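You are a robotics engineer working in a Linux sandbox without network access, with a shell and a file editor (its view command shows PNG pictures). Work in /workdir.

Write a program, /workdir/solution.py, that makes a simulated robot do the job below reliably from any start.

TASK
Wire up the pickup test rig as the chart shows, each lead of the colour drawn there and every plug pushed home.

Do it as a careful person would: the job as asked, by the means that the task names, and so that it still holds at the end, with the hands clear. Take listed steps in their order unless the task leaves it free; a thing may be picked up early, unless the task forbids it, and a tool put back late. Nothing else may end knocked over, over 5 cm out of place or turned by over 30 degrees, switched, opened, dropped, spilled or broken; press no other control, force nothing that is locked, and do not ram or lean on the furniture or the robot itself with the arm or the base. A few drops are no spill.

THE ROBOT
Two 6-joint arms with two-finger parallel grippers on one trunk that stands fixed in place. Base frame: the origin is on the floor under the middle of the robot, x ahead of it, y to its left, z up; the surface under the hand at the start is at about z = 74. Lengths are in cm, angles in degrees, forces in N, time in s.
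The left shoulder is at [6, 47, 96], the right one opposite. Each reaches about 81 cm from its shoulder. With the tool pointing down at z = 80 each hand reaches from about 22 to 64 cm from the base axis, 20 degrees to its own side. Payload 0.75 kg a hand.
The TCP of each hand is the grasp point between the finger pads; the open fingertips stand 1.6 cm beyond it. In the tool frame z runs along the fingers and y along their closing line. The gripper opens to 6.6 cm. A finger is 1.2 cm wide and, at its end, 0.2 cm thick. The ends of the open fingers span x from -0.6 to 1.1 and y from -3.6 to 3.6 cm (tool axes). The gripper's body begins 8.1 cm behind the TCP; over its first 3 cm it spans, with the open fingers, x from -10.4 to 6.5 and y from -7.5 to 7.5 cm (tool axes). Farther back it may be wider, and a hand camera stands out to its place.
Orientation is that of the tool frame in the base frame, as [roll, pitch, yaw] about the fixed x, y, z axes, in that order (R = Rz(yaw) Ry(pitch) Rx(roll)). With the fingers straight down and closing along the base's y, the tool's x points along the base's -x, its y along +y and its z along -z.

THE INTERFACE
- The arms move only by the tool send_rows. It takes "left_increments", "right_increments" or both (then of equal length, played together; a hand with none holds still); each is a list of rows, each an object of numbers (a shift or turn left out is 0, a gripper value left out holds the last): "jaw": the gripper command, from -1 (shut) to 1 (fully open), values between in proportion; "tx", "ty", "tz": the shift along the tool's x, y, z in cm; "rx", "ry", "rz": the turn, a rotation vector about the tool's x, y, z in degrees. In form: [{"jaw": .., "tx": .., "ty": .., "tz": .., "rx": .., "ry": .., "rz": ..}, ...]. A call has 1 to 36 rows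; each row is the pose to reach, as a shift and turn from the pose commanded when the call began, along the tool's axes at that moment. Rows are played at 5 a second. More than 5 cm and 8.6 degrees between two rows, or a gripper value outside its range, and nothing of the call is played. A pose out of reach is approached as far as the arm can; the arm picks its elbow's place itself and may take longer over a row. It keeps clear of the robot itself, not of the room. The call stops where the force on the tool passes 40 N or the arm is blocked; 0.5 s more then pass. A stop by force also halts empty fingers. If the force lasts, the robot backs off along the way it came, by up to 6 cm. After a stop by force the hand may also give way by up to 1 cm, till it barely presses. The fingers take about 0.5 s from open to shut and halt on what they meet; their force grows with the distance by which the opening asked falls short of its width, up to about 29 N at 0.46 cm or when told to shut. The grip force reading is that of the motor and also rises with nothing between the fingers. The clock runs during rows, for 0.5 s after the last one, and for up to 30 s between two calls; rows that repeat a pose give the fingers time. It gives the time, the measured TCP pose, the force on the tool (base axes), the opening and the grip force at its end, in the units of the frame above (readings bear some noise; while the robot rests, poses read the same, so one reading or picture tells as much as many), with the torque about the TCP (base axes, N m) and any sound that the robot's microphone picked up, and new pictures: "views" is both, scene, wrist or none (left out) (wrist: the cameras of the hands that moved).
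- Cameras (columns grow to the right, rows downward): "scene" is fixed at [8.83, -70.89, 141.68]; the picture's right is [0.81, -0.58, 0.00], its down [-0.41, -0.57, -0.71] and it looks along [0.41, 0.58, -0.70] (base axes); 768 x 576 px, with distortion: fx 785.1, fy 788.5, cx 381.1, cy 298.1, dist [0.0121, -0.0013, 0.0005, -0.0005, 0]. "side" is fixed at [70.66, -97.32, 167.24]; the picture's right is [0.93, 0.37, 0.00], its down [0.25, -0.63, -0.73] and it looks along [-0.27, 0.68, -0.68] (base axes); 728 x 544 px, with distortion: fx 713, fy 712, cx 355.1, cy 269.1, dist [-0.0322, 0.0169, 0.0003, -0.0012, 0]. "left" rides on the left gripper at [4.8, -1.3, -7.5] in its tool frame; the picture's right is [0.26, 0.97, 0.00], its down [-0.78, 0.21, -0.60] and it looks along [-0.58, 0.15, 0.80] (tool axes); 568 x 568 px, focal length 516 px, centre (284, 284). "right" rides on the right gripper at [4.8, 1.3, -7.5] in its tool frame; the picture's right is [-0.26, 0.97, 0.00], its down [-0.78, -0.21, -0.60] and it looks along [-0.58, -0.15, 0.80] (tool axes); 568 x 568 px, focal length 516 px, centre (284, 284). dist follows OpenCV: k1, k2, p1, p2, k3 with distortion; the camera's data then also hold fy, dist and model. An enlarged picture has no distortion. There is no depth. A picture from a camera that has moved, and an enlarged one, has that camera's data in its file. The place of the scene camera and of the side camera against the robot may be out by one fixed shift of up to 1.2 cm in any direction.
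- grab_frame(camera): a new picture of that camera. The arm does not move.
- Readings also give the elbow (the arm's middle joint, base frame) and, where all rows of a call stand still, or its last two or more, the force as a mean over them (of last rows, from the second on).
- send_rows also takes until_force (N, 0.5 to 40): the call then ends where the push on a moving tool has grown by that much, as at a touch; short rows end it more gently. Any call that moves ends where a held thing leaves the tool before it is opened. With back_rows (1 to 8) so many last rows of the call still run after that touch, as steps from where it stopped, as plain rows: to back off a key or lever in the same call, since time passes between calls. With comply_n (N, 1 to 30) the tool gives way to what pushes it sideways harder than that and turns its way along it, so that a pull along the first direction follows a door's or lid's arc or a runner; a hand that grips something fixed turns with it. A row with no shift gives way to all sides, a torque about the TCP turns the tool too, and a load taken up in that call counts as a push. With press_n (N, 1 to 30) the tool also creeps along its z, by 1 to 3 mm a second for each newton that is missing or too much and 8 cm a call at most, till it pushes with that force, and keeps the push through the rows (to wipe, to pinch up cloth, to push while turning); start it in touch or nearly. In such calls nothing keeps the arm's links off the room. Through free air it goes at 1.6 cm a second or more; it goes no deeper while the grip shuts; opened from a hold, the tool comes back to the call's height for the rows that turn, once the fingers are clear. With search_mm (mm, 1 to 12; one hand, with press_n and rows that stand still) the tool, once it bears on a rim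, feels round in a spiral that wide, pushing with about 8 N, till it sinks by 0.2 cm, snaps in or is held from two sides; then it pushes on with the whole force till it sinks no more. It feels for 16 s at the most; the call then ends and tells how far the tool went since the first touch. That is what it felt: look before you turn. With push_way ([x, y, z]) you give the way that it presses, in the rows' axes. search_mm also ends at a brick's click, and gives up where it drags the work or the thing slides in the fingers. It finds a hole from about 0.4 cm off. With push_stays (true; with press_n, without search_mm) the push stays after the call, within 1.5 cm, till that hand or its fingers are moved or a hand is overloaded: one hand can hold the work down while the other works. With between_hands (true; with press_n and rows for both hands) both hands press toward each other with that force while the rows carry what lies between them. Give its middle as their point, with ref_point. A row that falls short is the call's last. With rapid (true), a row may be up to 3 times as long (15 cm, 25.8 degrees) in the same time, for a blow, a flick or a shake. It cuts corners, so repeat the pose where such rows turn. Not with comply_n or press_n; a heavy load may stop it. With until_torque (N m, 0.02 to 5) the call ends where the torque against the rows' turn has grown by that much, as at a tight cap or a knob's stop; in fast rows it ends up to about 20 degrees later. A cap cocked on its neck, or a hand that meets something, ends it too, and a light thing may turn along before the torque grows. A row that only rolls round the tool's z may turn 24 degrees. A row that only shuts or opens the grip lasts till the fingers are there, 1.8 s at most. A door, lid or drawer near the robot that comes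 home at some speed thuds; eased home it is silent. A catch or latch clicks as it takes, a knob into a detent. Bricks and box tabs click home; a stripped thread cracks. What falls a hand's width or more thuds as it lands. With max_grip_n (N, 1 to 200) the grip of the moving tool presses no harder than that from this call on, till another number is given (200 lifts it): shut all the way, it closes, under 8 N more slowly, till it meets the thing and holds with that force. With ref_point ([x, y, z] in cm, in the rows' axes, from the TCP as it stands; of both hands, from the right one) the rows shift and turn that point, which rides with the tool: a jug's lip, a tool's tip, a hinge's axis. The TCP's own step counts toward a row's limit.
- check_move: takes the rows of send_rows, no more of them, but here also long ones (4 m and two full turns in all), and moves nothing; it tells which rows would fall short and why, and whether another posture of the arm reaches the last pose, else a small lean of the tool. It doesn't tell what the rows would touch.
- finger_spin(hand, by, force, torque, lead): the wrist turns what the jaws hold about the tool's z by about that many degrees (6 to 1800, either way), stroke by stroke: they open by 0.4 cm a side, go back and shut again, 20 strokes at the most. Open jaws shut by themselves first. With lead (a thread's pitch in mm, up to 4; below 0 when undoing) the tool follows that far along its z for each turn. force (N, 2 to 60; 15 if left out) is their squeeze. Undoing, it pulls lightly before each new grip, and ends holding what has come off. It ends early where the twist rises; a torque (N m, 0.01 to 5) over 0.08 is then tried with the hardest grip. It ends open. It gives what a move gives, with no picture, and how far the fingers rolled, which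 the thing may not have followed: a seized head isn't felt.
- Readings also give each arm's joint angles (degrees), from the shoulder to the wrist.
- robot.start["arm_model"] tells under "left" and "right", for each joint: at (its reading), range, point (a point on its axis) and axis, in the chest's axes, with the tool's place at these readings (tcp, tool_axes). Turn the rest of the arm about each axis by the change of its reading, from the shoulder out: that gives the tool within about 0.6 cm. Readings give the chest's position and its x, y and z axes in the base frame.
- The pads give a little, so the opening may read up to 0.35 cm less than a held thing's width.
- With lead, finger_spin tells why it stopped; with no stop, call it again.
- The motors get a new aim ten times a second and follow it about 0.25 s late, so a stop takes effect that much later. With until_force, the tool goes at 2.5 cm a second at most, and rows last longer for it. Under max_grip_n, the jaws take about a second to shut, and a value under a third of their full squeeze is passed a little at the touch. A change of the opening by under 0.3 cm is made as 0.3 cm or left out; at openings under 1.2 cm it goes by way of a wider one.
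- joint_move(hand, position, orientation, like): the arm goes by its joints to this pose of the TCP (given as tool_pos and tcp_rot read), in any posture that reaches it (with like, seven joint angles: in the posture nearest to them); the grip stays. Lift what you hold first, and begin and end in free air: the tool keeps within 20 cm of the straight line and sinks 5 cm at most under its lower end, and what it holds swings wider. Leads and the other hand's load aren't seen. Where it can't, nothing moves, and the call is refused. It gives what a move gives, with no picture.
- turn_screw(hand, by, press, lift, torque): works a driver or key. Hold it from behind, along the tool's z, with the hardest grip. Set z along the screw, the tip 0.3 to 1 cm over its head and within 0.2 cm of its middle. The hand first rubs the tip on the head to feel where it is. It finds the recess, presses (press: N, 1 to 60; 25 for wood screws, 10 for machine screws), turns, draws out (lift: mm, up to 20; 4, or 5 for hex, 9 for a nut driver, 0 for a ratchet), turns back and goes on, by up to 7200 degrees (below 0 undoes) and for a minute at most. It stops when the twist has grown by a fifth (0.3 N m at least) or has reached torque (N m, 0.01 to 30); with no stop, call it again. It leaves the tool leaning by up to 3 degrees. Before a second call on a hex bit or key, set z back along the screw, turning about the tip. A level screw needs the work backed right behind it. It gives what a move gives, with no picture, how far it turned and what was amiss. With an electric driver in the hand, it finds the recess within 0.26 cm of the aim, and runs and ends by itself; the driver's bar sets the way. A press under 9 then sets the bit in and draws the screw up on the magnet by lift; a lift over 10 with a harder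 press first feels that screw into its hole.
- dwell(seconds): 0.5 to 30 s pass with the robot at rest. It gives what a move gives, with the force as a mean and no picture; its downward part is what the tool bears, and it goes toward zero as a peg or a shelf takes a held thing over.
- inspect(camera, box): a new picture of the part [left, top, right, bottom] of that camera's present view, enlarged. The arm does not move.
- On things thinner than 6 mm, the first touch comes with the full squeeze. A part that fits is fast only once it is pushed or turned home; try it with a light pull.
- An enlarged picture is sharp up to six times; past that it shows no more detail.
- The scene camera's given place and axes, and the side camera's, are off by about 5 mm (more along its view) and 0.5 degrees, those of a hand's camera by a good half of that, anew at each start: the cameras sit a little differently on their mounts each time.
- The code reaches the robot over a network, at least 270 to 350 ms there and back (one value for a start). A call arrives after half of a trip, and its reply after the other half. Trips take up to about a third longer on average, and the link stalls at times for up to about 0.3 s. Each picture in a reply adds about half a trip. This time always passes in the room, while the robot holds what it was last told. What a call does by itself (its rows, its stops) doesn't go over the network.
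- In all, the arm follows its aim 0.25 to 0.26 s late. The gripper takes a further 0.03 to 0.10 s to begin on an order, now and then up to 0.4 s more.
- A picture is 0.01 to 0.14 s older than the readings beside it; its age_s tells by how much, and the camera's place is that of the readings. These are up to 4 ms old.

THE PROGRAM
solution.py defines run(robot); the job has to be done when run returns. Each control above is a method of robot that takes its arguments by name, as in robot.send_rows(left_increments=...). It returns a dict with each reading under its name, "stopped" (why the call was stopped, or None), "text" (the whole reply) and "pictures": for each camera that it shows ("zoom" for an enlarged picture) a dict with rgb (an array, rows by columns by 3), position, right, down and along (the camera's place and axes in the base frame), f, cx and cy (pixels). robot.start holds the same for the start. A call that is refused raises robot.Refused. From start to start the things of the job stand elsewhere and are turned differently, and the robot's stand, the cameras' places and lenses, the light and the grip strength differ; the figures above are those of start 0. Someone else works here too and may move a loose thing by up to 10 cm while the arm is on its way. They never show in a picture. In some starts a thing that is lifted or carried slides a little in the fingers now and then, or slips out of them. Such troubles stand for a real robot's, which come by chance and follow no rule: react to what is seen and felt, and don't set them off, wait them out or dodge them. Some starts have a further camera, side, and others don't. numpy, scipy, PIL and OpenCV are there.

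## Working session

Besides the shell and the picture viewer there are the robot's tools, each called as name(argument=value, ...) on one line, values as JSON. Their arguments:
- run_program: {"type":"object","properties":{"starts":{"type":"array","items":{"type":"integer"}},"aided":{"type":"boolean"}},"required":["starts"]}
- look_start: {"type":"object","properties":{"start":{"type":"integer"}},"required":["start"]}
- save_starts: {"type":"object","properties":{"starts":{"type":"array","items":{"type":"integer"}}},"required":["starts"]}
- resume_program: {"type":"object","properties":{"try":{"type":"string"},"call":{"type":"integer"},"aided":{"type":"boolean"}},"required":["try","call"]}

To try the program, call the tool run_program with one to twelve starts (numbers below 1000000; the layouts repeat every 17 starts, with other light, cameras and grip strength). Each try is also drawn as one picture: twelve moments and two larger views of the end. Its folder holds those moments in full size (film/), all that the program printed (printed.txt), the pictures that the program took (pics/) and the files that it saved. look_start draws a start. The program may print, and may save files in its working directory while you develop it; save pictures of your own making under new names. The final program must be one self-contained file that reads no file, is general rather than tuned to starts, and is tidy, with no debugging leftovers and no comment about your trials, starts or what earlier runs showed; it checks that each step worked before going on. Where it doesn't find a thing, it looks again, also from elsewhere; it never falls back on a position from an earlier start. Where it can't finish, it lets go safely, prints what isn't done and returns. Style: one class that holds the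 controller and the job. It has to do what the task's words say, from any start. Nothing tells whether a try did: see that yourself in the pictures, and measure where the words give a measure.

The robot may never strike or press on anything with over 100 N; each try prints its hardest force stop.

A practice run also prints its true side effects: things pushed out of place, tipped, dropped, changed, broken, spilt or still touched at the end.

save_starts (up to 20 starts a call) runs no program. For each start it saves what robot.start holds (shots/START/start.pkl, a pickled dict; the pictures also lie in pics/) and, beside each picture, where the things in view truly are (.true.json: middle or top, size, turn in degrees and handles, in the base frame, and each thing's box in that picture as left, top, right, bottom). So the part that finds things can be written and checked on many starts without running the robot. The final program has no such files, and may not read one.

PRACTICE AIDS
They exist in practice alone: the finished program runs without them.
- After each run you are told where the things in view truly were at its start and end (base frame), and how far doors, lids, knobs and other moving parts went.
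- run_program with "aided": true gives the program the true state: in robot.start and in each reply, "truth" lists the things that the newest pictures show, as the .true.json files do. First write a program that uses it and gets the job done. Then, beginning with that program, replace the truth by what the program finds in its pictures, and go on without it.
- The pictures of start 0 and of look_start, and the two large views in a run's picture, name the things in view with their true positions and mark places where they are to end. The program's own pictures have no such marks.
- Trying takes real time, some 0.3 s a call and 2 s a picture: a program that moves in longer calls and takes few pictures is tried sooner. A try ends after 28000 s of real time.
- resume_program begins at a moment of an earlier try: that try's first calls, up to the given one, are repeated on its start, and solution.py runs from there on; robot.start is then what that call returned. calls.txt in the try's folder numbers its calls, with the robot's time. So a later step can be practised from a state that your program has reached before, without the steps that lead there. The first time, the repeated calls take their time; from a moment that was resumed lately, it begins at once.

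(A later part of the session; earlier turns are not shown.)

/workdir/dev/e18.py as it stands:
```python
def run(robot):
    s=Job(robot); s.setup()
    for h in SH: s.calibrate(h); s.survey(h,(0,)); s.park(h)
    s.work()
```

run_program(starts=[0,7,3])

```text
start 0: the program crashed; ended at 733 s after 300 calls; force stops 0; side effects: tr tone lead a is still touched; picture: runs/026_start0/film.png
truly, at the start (base frame, cm): blue lead middle [56.1, 25.7, 74.3]; blue plug middle [57.3, 16.3, 74.6], turned 131.0 degrees; blue plug middle [53.3, 16.6, 74.6], turned 42.0 degrees; yellow lead middle [49.8, 27.4, 74.3]; yellow plug middle [48.3, 18.0, 74.6], turned 95.0 degrees; yellow plug middle [44.5, 19.4, 74.6], turned 102.0 degrees; red lead middle [38.0, 26.2, 74.3]; red plug middle [38.4, 16.9, 74.6], turned 130.0 degrees; red plug middle [34.5, 17.6, 74.6], turned 126.0 degrees; black lead middle [24.3, 25.5, 74.3]; black plug middle [26.7, 16.2, 74.6], turned 141.0 degrees; black plug middle [22.7, 16.1, 74.6], turned 122.0 degrees; green lead middle [58.6, -40.0, 74.3]; green plug middle [54.9, -31.2, 74.6], turned 82.0 degrees; green plug middle [51.7, -33.5, 74.6], turned 170.0 degrees; black lead middle [44.2, -41.9, 74.3]
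truly, at the end (base frame, cm): blue lead middle [56.1, 25.7, 74.3]; blue plug middle [57.3, 16.3, 74.6], turned 131.0 degrees; blue plug middle [53.3, 16.6, 74.6], turned 42.0 degrees; yellow lead middle [46.8, -9.1, 87.9]; yellow plug middle [41.1, -7.7, 79.4], turned 145.0 degrees; yellow plug middle [51.7, -6.5, 79.3], turned 106.0 degrees; red lead middle [38.0, 26.2, 74.3]; red plug middle [38.4, 16.9, 74.6], turned 130.0 degrees; red plug middle [34.5, 17.6, 74.6], turned 126.0 degrees; black lead middle [24.3, 25.5, 74.3]; black plug middle [26.7, 16.2, 74.6], turned 141.0 degrees; black plug middle [22.7, 16.1, 74.6], turned 122.0 degrees; green lead middle [49.6, -15.8, 83.1]; green plug middle [41.1, -12.5, 79.3], turned 77.0 degrees; green plug middle [51.7, -17.5, 79.3], turned -145.0 degrees; black lead middle [31.2, -14.4, 85.1]
Traceback (most recent call last):
  File "solution.py", line 631, in run
    s.work()
    ~~~~~~^^
  File "solution.py", line 623, in work
    try: s.first_end(N,colour,a); s.second_end(N,colour,a,b)
                                  ~~~~~~~~~~~~^^^^^^^^^^^^^^
  File "solution.py", line 612, in second_end
    s.goto(N,s.upright(az),S+UP*7,via=[S+UP*12]); s.insert(N,name,colour,az)
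                                                  ~~~~~~~~^^^^^^^^^^^^^^^^^^
  File "solution.py", line 591, in insert
    H,tip=s.enter(h,name,colour,az); s.push_home(h,H,tip,colour); s.filled.append(name)
                                     ~~~~~~~~~~~^^^^^^^^^^^^^^^^
  File "solution.py", line 586, in push_home
    o=s.bear(h,q,tip,f); say('   push',rock,f,s.loc(s.at(h,tip)-H),s.last[h+'_contact_force'])
  File "solution.py", line 580, in bear
    return s.play({h:[s.cmd[h]+(c-s.cmd[h])*f for f in (.33,.66,1)]},hold=1)
           ~~~~~~^^^^^^^^^^^^^^^^^^^^^^^^^^^^^^^^^^^^^^^^^^^^^^^^^^^^^^^^^^^
  File "solution.py", line 349, in play
    o=s.call('send_rows',**{h+'_increments':[row(inv(fk(h,s.cmd[h]))@fk(h,c),jaw) for c in cs[h][i:i+36]] for h in cs},**k)
  File "solution.py", line 27, in call
    o=getattr(s.r,name)(**k); s.log.append((name,k,s.strip(o)))
Refused: row 1 steps farther than a row can; nothing moved

start 7: the program ran to its end; ended at 755 s after 319 calls; force stops 0; side effects: none; picture: runs/026_start7/film.png
truly, at the start (base frame, cm): blue lead middle [67.1, 43.4, 74.3]; blue plug middle [70.0, 34.3, 74.6], turned 142.0 degrees; blue plug middle [66.1, 33.9, 74.6], turned 53.0 degrees; yellow lead middle [54.4, 39.9, 74.3]; yellow plug middle [58.9, 31.5, 74.6], turned 150.0 degrees; yellow plug middle [55.0, 30.3, 74.6], turned 156.0 degrees; red lead middle [51.8, 42.2, 74.5]; red plug middle [50.7, 32.9, 74.6], turned -174.0 degrees; red plug middle [47.0, 34.4, 74.6], turned 159.0 degrees; black lead middle [35.5, 44.9, 74.3]; black plug middle [41.4, 37.4, 74.6], turned 164.0 degrees; black plug middle [37.8, 35.6, 74.6], turned 145.0 degrees; green lead middle [68.1, -22.8, 74.3]; green plug middle [67.9, -13.3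, 74.6], turned 61.0 degrees; green plug middle [64.1, -14.2, 74.6], turned 148.0 degrees; black lead middle [61.4, -23.9, 74.3]
truly, at the end (base frame, cm): blue lead middle [67.1, 43.4, 74.3]; blue plug middle [70.0, 34.3, 74.6], turned 142.0 degrees; blue plug middle [66.1, 33.9, 74.6], turned 53.0 degrees; yellow lead middle [54.6, 9.9, 86.5]; yellow plug middle [61.7, 8.5, 79.3], turned 113.0 degrees; yellow plug middle [51.1, 7.3, 79.3], turned -47.0 degrees; red lead middle [56.6, 17.2, 82.7]; red plug middle [50.6, 16.4, 76.7], turned -173.0 degrees; red plug middle [51.0, 21.2, 80.2], turned 117.0 degrees; black lead middle [43.4, 15.1, 86.4]; black plug middle [40.3, 17.1, 79.3], turned 115.0 degrees; black plug middle [40.3, 10.9, 79.3], turned 100.0 degrees; green lead middle [68.1, -22.8, 74.3]; green plug middle [67.9, -13.3, 74.6], turned 61.0 degrees; green plug middle [64.1, -14.2, 74.6], turned 148.0 degrees; black lead middle [45.5, -19.5, 75.6]

start 3: the program ran to its end; ended at 749 s after 310 calls; force stops 2, the hardest at 40 N; side effects: none; picture: runs/026_start3/film.png
truly, at the start (base frame, cm): blue lead middle [58.0, 44.0, 74.3]; blue plug middle [59.9, 34.7, 74.6], turned 135.0 degrees; blue plug middle [55.9, 34.7, 74.6], turned 46.0 degrees; yellow lead middle [50.4, 47.4, 74.3]; yellow plug middle [52.2, 38.1, 74.6], turned 112.0 degrees; yellow plug middle [48.2, 38.1, 74.6], turned 131.0 degrees; red lead middle [44.7, 44.2, 74.3]; red plug middle [44.2, 34.9, 74.6], turned 125.0 degrees; red plug middle [40.3, 36.0, 74.6], turned 121.0 degrees; black lead middle [35.3, 49.2, 74.3]; black plug middle [35.1, 39.7, 74.6], turned 125.0 degrees; black plug middle [31.2, 40.6, 74.6], turned 106.0 degrees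; green lead middle [53.3, -20.3, 74.5]; green plug middle [58.6, -12.5, 74.6], turned -35.0 degrees; green plug middle [55.0, -10.9, 74.6], turned -30.0 degrees; black lead middle [52.5, -17.9, 74.4]
truly, at the end (base frame, cm): blue lead middle [58.0, 44.0, 74.3]; blue plug middle [59.9, 34.7, 74.6], turned 135.0 degrees; blue plug middle [55.9, 34.7, 74.6], turned 46.0 degrees; yellow lead middle [50.4, 47.4, 74.3]; yellow plug middle [52.2, 38.1, 74.6], turned 112.0 degrees; yellow plug middle [48.2, 38.1, 74.6], turned 97.0 degrees; red lead middle [53.3, 22.9, 82.7]; red plug middle [46.2, 26.0, 79.6], turned 123.0 degrees; red plug middle [50.7, 16.1, 78.8], turned 149.0 degrees; black lead middle [38.5, 20.1, 86.4]; black plug middle [35.3, 22.1, 79.3], turned 115.0 degrees; black plug middle [35.3, 15.9, 79.3], turned 109.0 degrees; green lead middle [54.3, 4.1, 83.3]; green plug middle [46.1, 7.5, 79.3], turned 80.0 degrees; green plug middle [56.7, 2.5, 79.3], turned -137.0 degrees; black lead middle [57.5, -15.8, 75.6]
```

```bash
ls /workdir/runs | tail -3; cat /workdir/runs/026_start0/say.txt | grep -v -E "learn|dump" | cut -c1-170; tail -3 /workdir/runs/026_start0/printed.txt
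```

```text
026_start0
026_start3
026_start7
rig [40.48 -6.23] 7
== yellow pM sM left t 77.5
  [([43.96, 19.91], -111, 0.66), ([47.68, 18.48], -111, 0.64)]
  pick view 18 0 [([-0.08, -0.05, 0. ], 1.0, 0.6), ([0.43, 0.97, 0. ], -0.99, 0.42)]
  pick view 19 0 [([-0.02, 0.02, 0. ], 1.0, 0.61), ([0.66, 1.17, 0. ], -0.97, 0.38)]
32 closed t 103.9 [45.73, 20.49, 76.14] [176.6, -43.1, -107.0] F [-6.8, 2.6, 3.9] w 1.09 28.3 q [17.1, 46.8, 0.0, 88.8, 51.1, 61.3, 56.2] None
  held [0.26 0. 1.14] 49.77
  hanging [21, 22] [([2.82, -0.06, -0.24], [-0.04, -0.04, -1. ], 0.72)]
  cord 23 0.87 0.2
  approach pM (29.01, -74.73, 2, [41.22, 60.22, 54.25, 55.93, 32.37, -69.98])
  in hand 26 [0.2 -0.09 1.09] was [0.26 0. 1.14] tilt 50.21 49.77 -0.25 0.70
  hole [-0.01 0. -0.02] 1.14 lean [-0.01 0.01 -1. ]
  ref 27 stroke err [-0.3 -0.07 0.14] hole [-0.03 0.03 -0.14] 1.08
  try [0. 0.] got [-0.05 0.01 -0.39]
   push 0 7 [0. -0.01 -0.81] [-1.3, 0.8, 10.8]
   push 0 13 [0.03 -0.02 -1.01] [-8.5, 9.6, 19.5]
   TEXT ['heard: snap']
   push 0 17 [-0. -0.02 -1.39] [0.4, 0.5, 20.3]
  hanging [29, 30] [([0.3, -0.46, 0.09], [-0.06, -0.18, -0.98], 0.74), ([0.77, -0.67, 0.92], [-0.05, 0.09, -0.99], 0.33)]
66 took t 187.5 [45.3, -5.68, 91.8] [-159.4, 57.6, 128.7] F [6.3, -5.1, 0.0] w 1.13 29.2 q [45.9, 38.9, 0.0, 78.4, 76.6, 25.8, -78.4] None
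  approach sM (28.63, -27.64, 2, [64.83, 50.44, 74.49, -65.96, 31.22, 93.61])
  in hand 34 [-0.28 -0.06 0.92] was [-0.23 -0. 0.97] tilt 49.98 49.63 -0.64 0.71
  hole [-0.03 -0.02 -0.04] 0.94 lean [-0.01 -0. -1. ]
  ref 35 stroke err [-0.21 0.25 0.07] hole [0.23 -0.04 -0.07] 0.52
  try [0. 0.] got [-0.08 0.02 -0.36]
   push 0 7 [-0.01 0.02 -0.84] [-1.5, 2.9, 9.3]
   TEXT ['heard: snap']
   push 0 13 [-0. 0.01 -1.3 ] [-0.9, 3.3, 14.6]
== blue sN pN left t 223.7
  [([56.59, 16.8 ], -95, 0.56), ([52.61, 17.15], -95, 0.56)]
  pick view 40 0 [([0.34, 1.1, 0. ], 0.95, 0.36)]
  pick view 41 8 []
FAIL plug gone
== green sB pB right t 263.9
  [([54.43, -31.2 ], 125, 0.63), ([51.19, -33.51], 125, 0.61)]
  pick view 47 0 [([0.03, -0.02, 0. ], 1.0, 0.6)]
  pick view 48 0 [([-0.03, -0.02, 0. ], 1.0, 0.61), ([0.54, -0.95, 0. ], -0.99, 0.33)]
111 closed t 289.7 [55.73, -32.07, 75.26] [178.4, -40.4, 127.2] F [-5.9, 0.2, 4.9] w 1.1 28.6 q [4.3, 66.3, 0.0, 47.6, 34.0, 89.6, 50.2] None
  held [0.1 -0. 1.32] 49.27
  hanging [50, 51] [([3.23, -2.44, 1.99], [-0.09, -0.04, -0.99], 0.74), ([4.32, -3.68, 1.98], [-0.23, 0.12, -0.97], 0.41)]
  cord 52 0.88 0.02
  approach sB (28.98, 75.23, 2, [31.76, 31.27, 117.32, -75.51, -33.93, 39.29])
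  in hand 55 [0.16 -0.03 1.37] was [0.1 -0. 1.32] tilt 50.99 49.27 0.12 0.72
  hole [0. 0. 0.] 1.23 lean [-0.01 -0.03 -1. ]
  ref 56 stroke err [-0.34 0.28 0.01] hole [0.22 0.04 -0.01] 1.81
  try [0. 0.] got [-0.08 -0.03 -0.38]
   push 0 7 [0.01 0.03 -0.74] [-4.6, -3.7, 12.3]
   push 0 13 [-0. 0. -0.93] [-5.8, -4.2, 20.6]
   TEXT ['heard: snap']
   push 0 17 [-0.04 0. -1.38] [-6.7, -4.4, 21.4]
  hanging [58, 59] [([-0.05, 0.3, 0. ], [-0.06, -0.08, -0.99], 0.75), ([0.69, 0.87, -0.12], [-0.07, -0.07, -0.99], 0.47)]
142 took t 368.6 [33.56, -13.04, 91.53] [-179.3, 44.6, -108.5] F [-3.3, -2.6, -0.1] w 1.24 28.9 q [42.2, 4.4, 0.0, 126.6, 68.4, 21.0, -88.8] None
  approach pB (29.57, 63.43, 2, [21.72, 36.77, 104.94, 95.33, 30.32, -128.21])
  in hand 63 [0.09 -0.04 1.18] was [0.08 0. 1.17] tilt 50.84 50.07 -0.38 0.73
  hole [0.02 0.01 0.03] 0.93 lean [-0. -0.02 -1. ]
  ref 64 stroke err [-0.22 0.14 0.08] hole [0.14 0.03 -0.08] 0.81
  try [0. 0.] got [-0.08 -0.03 -0.35]
   push 0 7 [0.04 -0.02 -0.79] [0.6, 0.0, 6.7]
   TEXT ['heard: snap']
   push 0 13 [0.01 0. -1.34] [4.0, 3.8, 8.7]
== black tO aI left t 405.3
  [([22.07, 16.56], -88, 0.72), ([26.05, 16.76], -88, 0.68), ([18.47, 14.18], -71, 0.5)]
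  pick view 69 0 [([-0.08, -0.07, 0. ], 1.0, 0.69), ([0.06, 1.42, 0. ], 0.97, 0.43)]
  pick view 70 0 [([0., 0.02, 0. ], 1.0, 0.68), ([0.14, 1.3, 0. ], 0.96, 0.4)]
171 closed t 434.2 [23.91, 16.96, 79.12] [177.5, -42.4, -82.3] F [-2.7, 3.5, 8.0] w 0.0 22.8 q [44.3, 18.4, 0.0, 144.9, 121.0, 31.7, 24.1] None
  held [-2.06 -0. 3.37] 49.43
FAIL no plug in the left hand: 0.0
== black tI vO right t 449.7
  [([43.33, -32.39], 104, 0.71), ([39.46, -33.35], 104, 0.7), ([25.46, -30.48], 123, 0.69), ([28.79, -28.29], 124, 0.69)]
  pick view 76 0 [([-0.03, -0.03, 0. ], 1.0, 0.57)]
  pick view 77 0 [([0., -0.02, 0. ], 1.0, 0.58)]
191 closed t 476.6 [44.54, -33.6, 75.25] [179.9, -40.3, 106.5] F [-3.5, -2.6, 9.7] w 1.09 29.0 q [1.4, 41.3, 0.0, 102.1, 46.7, 59.2, 41.9] None
  held [0.17 -0. 1.4 ] 49.08
  hanging [79, 80] [([3.36, -3.72, 1.77], [-0.07, -0.05, -1. ], 0.66), ([4.68, -5.25, 1.67], [-0.06, -0.05, -1. ], 0.35)]
  cord 81 0.91 0.1
  approach tI (28.66, 28.31, 2, [71.85, 27.16, 126.82, 67.23, -35.35, -33.75])
  in hand 84 [0.35 -0.04 1.56] was [0.17 -0. 1.4 ] tilt 49.86 49.08 0.38 0.73
  hole [-0.03 0.04 -0.02] 1.11 lean [-0.02 -0. -1. ]
  ref 85 stroke err [-0.18 -0.05 0.11] hole [0.29 -0.03 -0.11] 0.85
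  try [0. 0.] got [-0.04 -0.02 -0.38]
   push 0 7 [-0.01 -0.01 -0.74] [1.1, 2.2, 5.7]
   push 0 13 [-0.03 -0.01 -1.2 ] [2.3, -0.6, 10.1]
   TEXT ['heard: snap']
   push 0 17 [-0.04 0.01 -1.37] [0.8, -1.7, 19.4]
  hanging [87, 88] [([0.27, 0.36, -0.09], [-0.07, -0.04, -1. ], 0.7)]
   POSTURE right [62.4 -1.25 135.18 89.44 7.01 -94.46] [62.41 -1.09 135.58 95.66 7.08 -100.68]
224 took t 560.0 [22.93, -9.43, 91.4] [178.6, 46.5, -110.5] F [0.8, -0.2, 0.2] w 1.24 28.9 q [62.6, -1.1, 0.0, 135.4, 94.5, 6.4, -99.3] None
  approach vO (28.81, 78.64, 2, [37.77, 22.61, 138.87, -55.86, -38.33, 18.19])
  in hand 92 [0.35 -0.02 1.18] was [0.21 0. 1.06] tilt 49.18 49.78 -0.25 0.70
  hole [-0.02 0.01 -0. ] 1.64 lean [0. 0.01 -1. ]
  ref 93 stroke err [-0.24 0.04 0.05] hole [0.11 0.02 -0.05] 1.37
  try [0. 0.] got [-0.12 0.02 -0.57]
   push 0 7 [-0. -0.01 -0.91] [-1.7, -0.2, 12.1]
   TEXT ['heard: snap']
   push 0 13 [-0.02 -0.02 -1.36] [-2.9, -2.5, 16.6]
== black sO vI right t 596.0
  [([25.48, -30.47], 123, 0.69), ([28.81, -28.28], 123, 0.68)]
  pick view 98 0 [([-0.05, -0.03, 0. ], 1.0, 0.65), ([0.65, -0.91, 0. ], -0.98, 0.41)]
  pick view 99 0 [([0.02, 0.03, 0. ], 1.0, 0.65), ([0.71, -0.83, 0. ], -0.99, 0.38)]
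252 closed t 621.5 [27.04, -31.23, 75.25] [-178.1, -41.7, 125.0] F [-2.0, -1.2, 14.8] w 1.1 29.0 q [10.2, 30.8, 0.0, 131.3, 48.4, 52.1, 22.3] None
  held [0.11 -0. 1.35] 47.74
  hanging [101, 102] [([3.87, -1.39, -0.11], [0., 0.06, -1. ], 0.66), ([5.24, -2.74, -0.31], [-0.03, 0.09, -1. ], 0.35)]
  cord 103 0.91 0.22
  approach sO (29.43, 64.84, 2, [26.6, 26.69, 128.32, -60.44, -34.04, 26.81])
  in hand 106 [0.14 -0.04 1.38] was [0.11 -0. 1.35] tilt 47.49 47.74 0.25 0.69
  hole [-0. 0.03 0.03] 1.16 lean [0. 0.01 -1. ]
  ref 107 stroke err [-0.36 -0.03 0.11] hole [0.11 -0.02 -0.11] 0.99
  try [0. 0.] got [-0.04 -0.01 -0.4 ]
   push 0 7 [-0.02 -0.01 -0.79] [-2.9, -2.6, 12.5]
   push 0 13 [0. -0.03 -0.92] [-8.8, -4.9, 24.1]
   push 0 17 [0.04 -0.02 -0.94] [-8.9, -4.0, 26.4]
   push 4 14 [-0.08 -0.04 -1.06] [-9.1, -7.9, 21.2]
   TEXT ['heard: snap']
   push -4 14 [-0.01 0. -1.46] [2.6, 2.5, 15.8]
  hanging [109, 110] [([-0.31, 0.12, 0. ], [-0.02, 0.15, -0.99], 0.75), ([-0.12, 0.11, 1.17], [-0.03, -0.1, -0.99], 0.33)]
285 took t 702.5 [33.66, -18.92, 91.37] [175.8, 57.5, -112.1] F [-2.9, -0.6, 1.0] w 1.09 29.1 q [27.8, 2.4, 0.0, 139.7, 103.3, 37.8, -132.2] None
  approach vI (29.29, 69.13, 2, [33.48, 19.62, 147.99, -43.97, -41.22, 9.37])
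  in hand 114 [0.17 -0.04 1.08] was [0.19 -0. 1.1 ] tilt 51.06 50.12 -0.25 0.72
  hole [-0.03 0.02 0. ] 1.26 lean [-0. -0.01 -1. ]
  ref 115 stroke err [-0.5 0.11 0.08] hole [0.17 -0.01 -0.08] 1.05
  try [0. 0.] got [-0.03 -0.03 -0.39]
   push 0 7 [0.01 0. -0.73] [-7.4, -6.8, 20.1]
   push 0 13 [-0.03 0. -0.87] [-7.3, -5.1, 25.4]
   push 0 17 [-0.03 0.01 -0.96] [-9.7, -7.8, 32.4]
   push 4 14 [-0.16 0.01 -1.08] [-6.0, -5.0, 16.0]
Refused: row 1 steps farther than a row can; nothing moved
```

```bash
cd /workdir/dev; wc -l lib0.py ik.py vis.py plug.py core.py job.py e18.py; cat lib0.py ik.py vis.py
```

```text
   51 lib0.py
   21 ik.py
   83 vis.py
  133 plug.py
  177 core.py
  163 job.py
    4 e18.py
  632 total
import numpy as np, cv2, pickle, time, os
from scipy.spatial.transform import Rotation as Rot

def unit(v):
    v=np.asarray(v,float); return v/np.linalg.norm(v)
def pose(R,p):
    T=np.eye(4); T[:3,:3]=R; T[:3,3]=p; return T
def inv(T):
    return pose(T[:3,:3].T,-T[:3,:3].T@T[:3,3])
def rotv(v): return Rot.from_rotvec(v).as_matrix()
def rpy(a): return Rot.from_euler('xyz',a,degrees=True).as_matrix()
def lean(az,tilt):
    """tool pointing toward azimuth az, tilt from straight down; tilt>0: camera underneath"""
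    return rotv([0,0,np.radians(az)])@rotv([0,-np.radians(tilt),0])@np.diag([-1.,1,-1])

def say(*a):
    import re
    t=re.sub(r'np\.float\d+\(([^)]*)\)',r'\1',' '.join(map(str,a))); t=re.sub(r'array\((\[[^]]*\])\)',r'\1',t); t=re.sub(r'(\.\d\d)\d+',r'\1',t); t=re.sub(r'(?<=\S) +',' ',t).replace('[ ','[').replace(' ,',',')
    with open('say.txt','a') as f: print(t,file=f)
np.set_printoptions(precision=2,suppress=True,linewidth=170)
class Rec:
    def __init__(s,robot):
        s.r=robot; s.log=[]; s.last=dict(robot.start); s.log.append(('start',{},s.strip(robot.start)))
    def strip(s,o):
        o=dict(o); o['pictures']={c:{k:v for k,v in p.items() if k!='rgb'} for c,p in o.get('pictures',{}).items()}; return o
    def call(s,name,**k):
        o=getattr(s.r,name)(**k); s.log.append((name,k,s.strip(o)))
        s.last.update({a:b for a,b in o.items() if a!='pictures'})
        return o
    def save(s): pickle.dump(s.log,open('log.pkl','wb'))
    def T(s,h): return pose(rpy(s.last[h+'_tcp_rot']),s.last[h+'_tool_pos'])
    def rows(s,D,jaw=None,cm=3.5,deg=7,hold=0):
        rv=Rot.from_matrix(D[:3,:3]).as_rotvec(degrees=True); t=D[:3,3]
        n=max(1,int(np.ceil(max(np.linalg.norm(t)/cm,np.linalg.norm(rv)/deg))))
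        out=[]
        for f in list(np.arange(1,n+1)/n)+[1]*hold:
            r=dict(zip(('tx','ty','tz','rx','ry','rz'),map(float,np.r_[t*f,rv*f])))
            if jaw is not None: r['jaw']=jaw
            out.append(r)
        return out
    def go(s,h,T,jaw=None,cm=3.5,deg=7,hold=1,**k):
        D=inv(s.T(h))@T
        return s.call('send_rows',**{h+'_increments':s.rows(D,jaw,cm,deg,hold)},**k)
    def shift(s,h,d,jaw=None,cm=3.5,hold=1,**k):
        T=s.T(h); T[:3,3]+=d
        return s.go(h,T,jaw,cm=cm,hold=hold,**k)
    def jaw(s,h,j,n=1,**k):
        return s.call('send_rows',**{h+'_increments':[{'jaw':j}]*n},**k)
    def show(s,h,tag=''):
        l=s.last
        say(len(s.log)-1,tag,'t',l['time'],l[h+'_tool_pos'],l[h+'_tcp_rot'],'F',l[h+'_contact_force'],'w',l[h+'_gripper_width'],l[h+'_grip_force'],'q',l[h+'_joint angles'],l['stopped'])
from lib0 import *
SH={'left':np.array([6,47,96.]),'right':np.array([6,-47,96.])}
SG={'left':np.array([-1,1,1,-1,1,-1]),'right':np.ones(6)}
L1=np.hypot(5.955,30); OFF=np.arctan2(5.955,30); L2=30.0; L3=19.975
LO=np.array([-175,-104,2,-175,-105,-175]); HI=np.array([175,70,178,175,126,175])
def Rz(a): return rotv([0,0,a])
def Ry(a): return rotv([0,a,0])
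def fk(h,q):
    a=np.radians(q)*SG[h]; A=Rz(a[0])@Ry(a[1]); B=A@Ry(a[2]); C=B@Rz(a[3])@Ry(a[4])@Rz(a[5])
    return pose(C,SH[h]+A@[5.955,0,30]+B[:,2]*L2+C[:,2]*L3)
def ik(h,T):
    """both wrist postures, elbow up; and the wrist's distance"""
    w=T[:3,3]-L3*T[:3,2]-SH[h]; d=np.linalg.norm(w)
    a1=np.arctan2(w[1],w[0]); dd=min(d,L1+L2-1e-6)
    bend=np.pi-np.arccos(np.clip((L1**2+L2**2-dd**2)/(2*L1*L2),-1,1))
    a2=np.arctan2(np.hypot(w[0],w[1]),w[2])-np.arctan2(L2*np.sin(bend),L1+L2*np.cos(bend))-OFF; a3=bend+OFF
    W=(Rz(a1)@Ry(a2+a3)).T@T[:3,:3]
    a5=np.arccos(np.clip(W[2,2],-1,1)); a4=np.arctan2(W[1,2],W[0,2]); a6=np.arctan2(W[2,1],-W[2,0])
    wrap=lambda x:(x+np.pi)%(2*np.pi)-np.pi
    return [np.degrees([a1,a2,a3,a4,a5,a6])*SG[h],np.degrees([a1,a2,a3,wrap(a4+np.pi),-a5,wrap(a6+np.pi)])*SG[h]],d
def q6(o,h): return np.array(o[h+'_joint angles'])[[0,1,3,4,5,6]]
from lib0 import *
from scipy.optimize import least_squares
from scipy import ndimage as ndi
SOCK={'pN':(10.6,11),'pM':(10.6,0),'pB':(10.6,-11),'sN':(0,3.6),'sM':(0,-1.2),'sB':(0,-6),'sO':(0,-12),'bat':(0,12.5),
      'aP':(-10.8,13.4),'aI':(-10.8,8.6),'tO':(-10.8,2.4),'tI':(-10.8,-2.4),'vO':(-10.8,-8.6),'vI':(-10.8,-13.4)}
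TOP=78.2
class View:
    def __init__(s,p):
        s.rgb=p['rgb']; s.T=pose(np.array([p['right'],p['down'],p['along']]).T,p['position'])
        U,_,V=np.linalg.svd(s.T[:3,:3]); s.T[:3,:3]=U@V
        s.f=np.array([p['f'],p.get('fy',p['f'])],float); s.c=np.array([p['cx'],p['cy']],float)-.5
        if 'dist' in p:
            K=np.array([[s.f[0],0,s.c[0]],[0,s.f[1],s.c[1]],[0,0,1]]); s.rgb=cv2.undistort(s.rgb,K,np.array(p['dist'],float))
    def project(s,X,T=None):
        T=s.T if T is None else T
        d=(np.asarray(X,float)-T[:3,3])@T[:3,:3]
        return d[...,:2]/np.maximum(d[...,2:],1e-3)*s.f+s.c
    def ray(s,uv,T=None):
        T=s.T if T is None else T
        uv=np.asarray(uv,float)
        return np.concatenate([(uv-s.c)/s.f,np.ones(uv.shape[:-1]+(1,))],-1)@T[:3,:3].T
    def hit(s,uv,z,T=None):
        T=s.T if T is None else T
        d=s.ray(uv,T); return T[:3,3]+d*((z-T[2,3])/d[...,2:])
    def plan(s,centre,half,z,res):
        """top view: pixel (row i, col j) lies at centre-half+(i,j)/res in x,y"""
        n=(2*np.array(half)*res).astype(int)+1
        X=np.stack([*np.meshgrid(centre[0]-half[0]+np.arange(n[0])/res,centre[1]-half[1]+np.arange(n[1])/res,indexing='ij'),np.full(n,z)],-1)
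        uv=s.project(X).astype(np.float32); H,W=s.rgb.shape[:2]
        ok=(uv[...,0]>0)&(uv[...,0]<W-1)&(uv[...,1]>0)&(uv[...,1]<H-1)
        return cv2.remap(s.rgb,uv[...,0],uv[...,1],cv2.INTER_LINEAR,borderMode=cv2.BORDER_REPLICATE).astype(np.float32),ok,X
def disc(r0,r1,res):
    n=int(r1*res+1); r=np.hypot(*np.mgrid[-n:n+1,-n:n+1])
    k=np.clip(r1*res-r+.5,0,1)*(np.clip(r-r0*res+.5,0,1) if r0 else 1)
    return (k/k.sum()).astype(np.float32)
def ring_spots(v,centre,half,res=16):
    im,ok,X=v.plan(centre,half,TOP,res)
    g=im.min(2); F=lambda a,k:cv2.filter2D(a,-1,k)
    ring=disc(.38,.6,res); m=F(g,ring); sd=np.sqrt(np.maximum(F(g*g,ring)-m*m,0))
    hole=F(g,disc(0,.2,res)); sat=F(im.max(2)-g,ring)
    sc=(m-hole)/(sd+.06*m+.15*sat+2)*(F(ok.astype(np.float32),ring)>.99)
    pk=np.argwhere((sc==ndi.maximum_filter(sc,res))&(sc>1.6))
    out=[]
    for i,j in pk:
        r=int(.42*res)
        if min(i,j)<r or i+r>=g.shape[0] or j+r>=g.shape[1]: continue
        w=np.clip(m[i,j]-.25*(m[i,j]-hole[i,j])-g[i-r:i+r+1,j-r:j+r+1],0,.5*(m[i,j]-hole[i,j]))*(np.hypot(*np.mgrid[-r:r+1,-r:r+1])<=r)
        out.append([*v.project((X[i-r:i+r+1,j-r:j+r+1]*w[...,None]).sum((0,1))/w.sum()),sc[i,j]])
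    return np.array(out).reshape(-1,3)
def nudge(T,x):
    return pose(rotv(x[:3])@T[:3,:3],T[:3,3]+x[3:6])
def fit_camera(v,X,uv,sig_rot,sig_pos,px=.4):
    f=lambda x:np.r_[(v.project(X,nudge(v.T,x))-uv).ravel()/px,x[:3]/np.radians(sig_rot),x[3:]/sig_pos]
    r=least_squares(f,np.zeros(6)); return nudge(v.T,r.x),r
def match_sockets(v,X,spots,max_deg=9,tol=.8):
    """pair the seen rings with the rig's sockets by turning the camera"""
    if len(spots)<2: return []
    a=X-v.T[:3,3]; dist=np.linalg.norm(a,axis=1); a=a/dist[:,None]
    b=v.ray(spots[:,:2]); b/=np.linalg.norm(b,axis=1)[:,None]
    I,J=np.nonzero(a@b.T>np.cos(np.radians(max_deg))); best=(0,[])
    for m in range(len(I)):
        for n in range(m):
            if I[m]==I[n] or J[m]==J[n]: continue
            A,B=a[[I[m],I[n]]],b[[J[m],J[n]]]
            if abs(np.linalg.norm(A[0]-A[1])/np.linalg.norm(B[0]-B[1])-1)>.1: continue
            U,_,V=np.linalg.svd(A.T@B); Rm=U@np.diag([1,1,np.linalg.det(U@V)])@V
            ang=np.degrees(np.arccos(np.clip((np.trace(Rm)-1)/2,-1,1)))
            if ang>max_deg: continue
            e=np.linalg.norm(a[:,None]-(b@Rm.T)[None],axis=2)*dist[:,None]
            k=e.argmin(1); e=e.min(1); good=e<tol
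            s=((1-.4*e[good]/tol)*np.minimum(spots[k[good],2],4)).sum()-.1*ang
            if s>best[0]: best=(s,[(i,k[i]) for i in np.nonzero(good)[0]])
    return best[1]
def rig_rough(v):
    im,ok,X=v.plan((45,0),(35,35),TOP,4)
    r,g,b=np.moveaxis(cv2.GaussianBlur(im,(0,0),1)+4,2,0)
    ms=[(g>1.2*r)&(g>1.1*b),(b>1.35*g)&(r>1.08*g),(r>1.45*g)&(g>1.7*b)]
    k=np.ones((25,33),np.float32)/825
    sc=sum(np.roll(cv2.filter2D((m&ok).astype(np.float32),-1,k),int(-dy*4),1) for m,dy in zip(ms,(11,0,-11)))
    i,j=np.unravel_index(cv2.GaussianBlur(sc,(0,0),3).argmax(),sc.shape)
    return X[i,j,:2]+[10.8,0],sc[i,j]
def sockets(c,yaw=0):
    P=np.array([(*p,0) for p in SOCK.values()]); return P@rotv([0,0,yaw]).T+[c[0],c[1],TOP]
```

```bash
cd /workdir/dev; cat plug.py
```

```text
from vis import *
def ramp(x,a,b): return np.clip((x-a)/(b-a),0,1)
def paint(L,colour):
    """L: log colour less that of the wood"""
    u=L[...,0]-L[...,1]; w=L[...,2]-L[...,1]
    if colour=='red': return ramp(u,.25,.6)*ramp(w,-.35,-.05)
    if colour=='yellow': return ramp(w,-.2,-.5)*ramp(np.abs(u),.36,.24)
    if colour=='green': return ramp(u,-.3,-.6)*ramp(w,.55,.3)
    if colour=='blue': return ramp(w,.6,.85)*ramp(u,-.25,-.5)
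    return ramp(L[...,1],-.2,-.5)*ramp(np.abs(u+.15),.4,.25)*np.maximum(ramp(w,.12,.25),ramp(L[...,1],-1,-1.4))*ramp(w,.85,.65)
def wood_colour(im):
    L=np.log(im.reshape(-1,3)+4.); u=L[:,0]-L[:,1]; w=L[:,2]-L[:,1]
    m=(u>.02)&(u<.35)&(w<-.12)&(w>-.75)&(L[:,1]>np.log(85))
    return np.median(L[m],0) if m.sum()>50 else np.log([175.,150,105])
def clear_of_fingers(v):
    m=np.ones(v.rgb.shape[:2],np.uint8)
    for sg in (-1,1):
        P=[(x,sg*(v.w/2+y),z) for z,xs,ys in ((1.7,(-.4,.7),(-.04,.35)),(-1.5,(-1,1.55),(-.04,1.3)),(-5,(-1.6,2.4),(-.04,3.5))) for x in xs for y in ys]
        cv2.fillConvexPoly(m,cv2.convexHull(v.project(np.array(P)@v.tool[:3,:3].T+v.tool[:3,3]).astype(np.int32)),0)
    return m
def layers(v,colour,wood,blur,fingers=True):
    L=np.log(cv2.GaussianBlur(v.rgb.astype(np.float32),(0,0),blur)+4)-wood.astype(np.float32)
    seen=clear_of_fingers(v) if fingers else np.ones(L.shape[:2])
    return np.dstack([L,paint(L,colour),seen]).astype(np.float32)
def outline(colour,close=False):
    """rows: along, across, radius of the rim (0 on a flank), outward along, outward across, group"""
    pin,r=(1.0,.275) if colour=='red' else (1.4,.175); rows=[]; end=1.3+pin
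    for sg in (-1,1):
        if close:
            rows+=[(a,sg*.62,0,0,sg,0) for a in np.linspace(-1.1,1.1,6)]
            rows+=[(1.34,sg*b,.6,1,0,1) for b in (.06,.24,.34)]+[(-1.3,sg*b,.64,-1,0,2) for b in (.44,.5)]
            rows+=[(a,sg*b,0,0,sg,3) for a,b in ((-1.6,.36),(-1.9,.325),(-2.2,.29))]
            rows+=[(1.3+pin*f,sg*r,0,0,sg,4) for f in (.35,.55,.75)]
            rows+=[(end,sg*r*.2,r*.5,1,0,5),(end-.08,sg*r*.7,0,.45,sg*.9,5)]
            continue
        rows+=[(a,sg*.63,0,0,sg,(sg+1)//2) for a in np.linspace(-1.1,1.1,6)]
        rows+=[(1.3,sg*b,.66,1,0,2) for b in (.36,.48)]+[(-1.3,sg*.48,.66,-1,0,3)]
        rows+=[(a,sg*b,0,0,sg,3) for a,b in ((-1.7,.34),(-2.1,.29))]
        rows+=[(1.3+pin*f,sg*r,0,0,sg,4) for f in (.35,.55,.75)]+[(1.3+pin,sg*r*.3,r*.6,1,0,4)]
    return np.array(rows)
INSIDE=np.array([(a,b) for a in (-1,-.35,.35,1) for b in (-.4,0,.4)]+[(-1.6,0),(-2,0),(-2.5,0)])
def sample(im,uv):
    uv=uv.astype(np.float32)
    return np.concatenate([cv2.remap(im,p[...,0],p[...,1],cv2.INTER_LINEAR) if im.shape[2]<5 else
        np.dstack([cv2.remap(np.ascontiguousarray(im[...,:4]),p[...,0],p[...,1],cv2.INTER_LINEAR),cv2.remap(np.ascontiguousarray(im[...,4]),p[...,0],p[...,1],cv2.INTER_LINEAR)]) for p in np.array_split(uv,len(uv)//30000+1)])
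def units(a): return a/np.linalg.norm(a,axis=-1,keepdims=True)
def likeness(views,ims,colour,C,A,band,parts=False,close=False):
    """how well plugs with middles C and axes A (toward the pin) fit the pictures"""
    a,b,rim,da,db,group=outline(colour,close).T; G=(group[:,None]==np.unique(group)).astype(float)
    fill=n_fill=edge=n_edge=0
    for v,im in zip(views,ims):
        S=units(np.cross(A,v.T[:3,3]-C)); N=np.cross(S,A)
        facing=np.sign(((v.T[:3,3]-C)[:,None]-a[:,None]*A[:,None])@A[:,:,None])[...,0]
        c=-da*facing*np.sqrt(np.maximum(rim**2-b**2,0))
        at=lambda a,b,c=np.zeros(1):sample(im,v.project(C[:,None]+a[...,None]*A[:,None]+b[...,None]*S[:,None]+c[...,None]*N[:,None]))
        p=at(*INSIDE.T); fill=fill+(p[...,3]*p[...,4]).sum(1); n_fill=n_fill+p[...,4].sum(1)
        i,o=at(a-band*da,b-band*db,c),at(a+band*da,b+band*db,c); w=i[...,4]*o[...,4]
        d=np.linalg.norm(i[...,:3]-o[...,:3],axis=-1)
        edge=edge+(w*d/(d+.3))@G; n_edge=n_edge+w@G
    fill=fill/(n_fill+1); edge=(edge+.1)/(n_edge+.5)
    return np.c_[fill,edge] if parts else fill*np.exp(np.log(edge).mean(1))
def polish(score,C,A,moves,size,rounds=4):
    """pattern search; moves: rows of shift and change of axis"""
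    D=np.array(np.meshgrid(*[(0,-1,1)]*len(moves))).reshape(len(moves),-1).T@moves
    for _ in range(40):
        Cs,As=C+size*D[:,:3],units(A+size*D[:,3:]); sc=score(Cs,As); k=sc.argmax(); C,A=Cs[k],As[k]
        if k==0:
            size/=2; rounds-=1
            if not rounds: break
    return C,A,sc[k]
def find_plugs(views,colour,wood,points,axes,moves,least=.3,most=6):
    depth=[np.median(np.linalg.norm(points-v.T[:3,3],axis=1)) for v in views]
    ims=[layers(v,colour,wood,max(.05*v.f[0]/d,.7)) for v,d in zip(views,depth)]
    fill=seen=0
    for v,im,d in zip(views,ims,depth):
        p=sample(cv2.GaussianBlur(im[...,3:],(0,0),.2*v.f[0]/d),v.project(points)[:,None])[:,0]; k=p[:,1]>.9; fill=fill+p[:,0]*k; seen=seen+k
    points=points[(fill>.6*seen)&(seen>0)]
    if not len(points): return []
    sc=np.array([likeness(views,ims,colour,points,np.tile(a,(len(points),1)),.22) for a in axes]); best=sc.max(0); out=[]
    for _ in range(most):
        k=best.argmax()
        if best[k]<least*.7: break
        A=axes[sc[:,k].argmax()]; C,A,q=polish(lambda C,A:likeness(views,ims,colour,C,A,.1),points[k],A,moves(A),.12)
        best[(np.linalg.norm(points-C,axis=1)<1.1)|(np.linalg.norm(points-points[k],axis=1)<.8)]=0
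        if q>least and all(np.linalg.norm(C-p[0])>.9 for p in out): out.append((C,A,q))
    return sorted(out,key=lambda p:-p[2])
def grid(centre,half,step):
    return np.stack(np.meshgrid(*[c+np.arange(-(h//step),h//step+1)*step for c,h in zip(centre,half)]),-1).reshape(-1,3)
def flat_moves(A): return np.array([[1,0,0,0,0,0],[0,1,0,0,0,0],[0,0,0,-A[1]*.6,A[0]*.6,0]])
def free_moves(A):
    U=np.linalg.svd(A[None])[2][1:]; return np.r_[np.eye(3,6),np.c_[0*U,.6*U]]
FLAT=np.array([[np.cos(a),np.sin(a),0] for a in np.radians(np.arange(0,360,15))])
def draw(v,im,C,A,colour,sc=1,close=False):
    a,b,rim,da,db,group=outline(colour,close).T; S=unit(np.cross(A,v.T[:3,3]-C)); N=np.cross(S,A)
    c=-da*np.sign((v.T[:3,3]-C-a[:,None]*A)@A)*np.sqrt(np.maximum(rim**2-b**2,0))
    for p in v.project(C+a[:,None]*A+b[:,None]*S+c[:,None]*N): cv2.circle(im,tuple(((p+.5)*sc*16-8).astype(int)),14,(255,0,255),-1,cv2.LINE_AA,4)
def held_plug(views,colour,wood,C0,A0,parts=False):
    """middle and axis, in the tool's axes, of the plug between the fingers; only edges that stay put in all views count"""
    v=views[0]; T=inv(v.tool)@v.T; Y=np.array([0,1.,0]); N0=np.cross(Y,A0)
    ims=[layers(u,colour,wood,1.1,False)[...,:4] for u in views]
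    a,b,rim,da,db,group=outline(colour,True).T; G=(group[:,None]==np.unique(group)).astype(float); G/=G.sum(0); band=np.array([.08,.05,.14,.07,.04,.045])[group.astype(int)]
    core=a.max()-np.arange(.07,.6,.075)
    def score(C,A,parts=False):
        S=units(np.cross(A,T[:3,3]-C)); N=np.cross(S,A); facing=np.sign(((T[:3,3]-C)[:,None]-a[:,None]*A[:,None])@A[:,:,None])[...,0]
        c=-da*facing*np.sqrt(np.maximum(rim**2-b**2,0))
        at=lambda a,b,c=np.zeros(1):v.project(C[:,None]+a[...,None]*A[:,None]+b[...,None]*S[:,None]+c[...,None]*N[:,None],T)
        i,o,m=at(a-band*da,b-band*db,c),at(a+band*da,b+band*db,c),at(*INSIDE.T)
        d=np.exp(np.mean([np.log(.03+np.linalg.norm((sample(im,i)-sample(im,o))[...,:3],axis=-1)) for im in ims],0))
        edge=(d/(d+.4))@G; fill=np.mean([sample(im,m)[...,3].mean(1) for im in ims],0)
        m=at(core,0*core); broken=np.mean([np.linalg.norm(np.diff(sample(im,m)[...,:3],axis=1),axis=-1).max(1) for im in ims],0)
        if parts: return fill,edge,broken
        return np.sqrt(fill)*np.exp(np.log(edge).mean(1)-.5*np.minimum(broken,.6)-.02*np.log1p((A@N0/.07)**2)-.02*(A[:,1]/.03)**2)
    P=grid((0,0,0),(1.21,.21,0),.06); Cs=C0+P[:,:2]@np.array([A0,Y]); out=[]
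    for turn in np.radians(np.arange(-30,31,3)):
        A=rotv(Y*turn)@A0; sc=score(Cs,np.tile(A,(len(Cs),1))); out.append((sc.max(),Cs[sc.argmax()],A))
    res=[polish(score,C,A,np.array([[*A,0,0,0],[*Y,0,0,0],[0,0,0,*np.cross(Y,A)*.8],[0,0,0,*Y*.3]]),.03,3) for _,C,A in sorted(out,key=lambda o:-o[0])[:3]]
    best=max(res,key=lambda r:r[2])
    if parts: print(score(best[0][None],best[1][None],True),np.array([o[0] for o in out]).round(2))
    return best
def hole_pixel(v,S,wide=.5):
    im,ok,X=v.plan(S,(1.6,1.6),S[2],40); g=np.log(im.mean(2)+4); F=lambda k:cv2.filter2D(g,-1,k)
    sc=(F(disc(.36,.6,40))-F(disc(0,.2,40)))*ok*(np.linalg.norm((X-S)@v.T[:3,:2],axis=-1)<wide)
    i,j=np.unravel_index(sc.argmax(),sc.shape); return v.project(X[i,j]),sc[i,j]
def cord_in_fingers(v,colour,wood):
    """how clearly a cord of this colour runs out of the shut fingers, on the camera's side"""
    im=layers(v,colour,wood,1.5,False)[...,:4]; T=inv(v.tool)@v.T; X=[]
    for y in np.arange(-.3,.31,.1):
        for z in (-.5,.3,1.1):
            for slope in np.arange(-.6,.61,.05):
                X.append([[(x,y+slope*(x-.6)+side,z+.35*x) for x in np.linspace(1.6,3.4,10)] for side in (-.36,0,.36)])
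    X=np.array(X); p=sample(im,v.project(X.reshape(len(X),-1,3),T)).reshape(len(X),3,-1,4)
    d=np.linalg.norm(p[:,::2,:,:3]-p[:,1:2,:,:3],axis=-1).min(1)
    return (p[:,1,:,3]*d/(d+.3)).mean(1).max()
```

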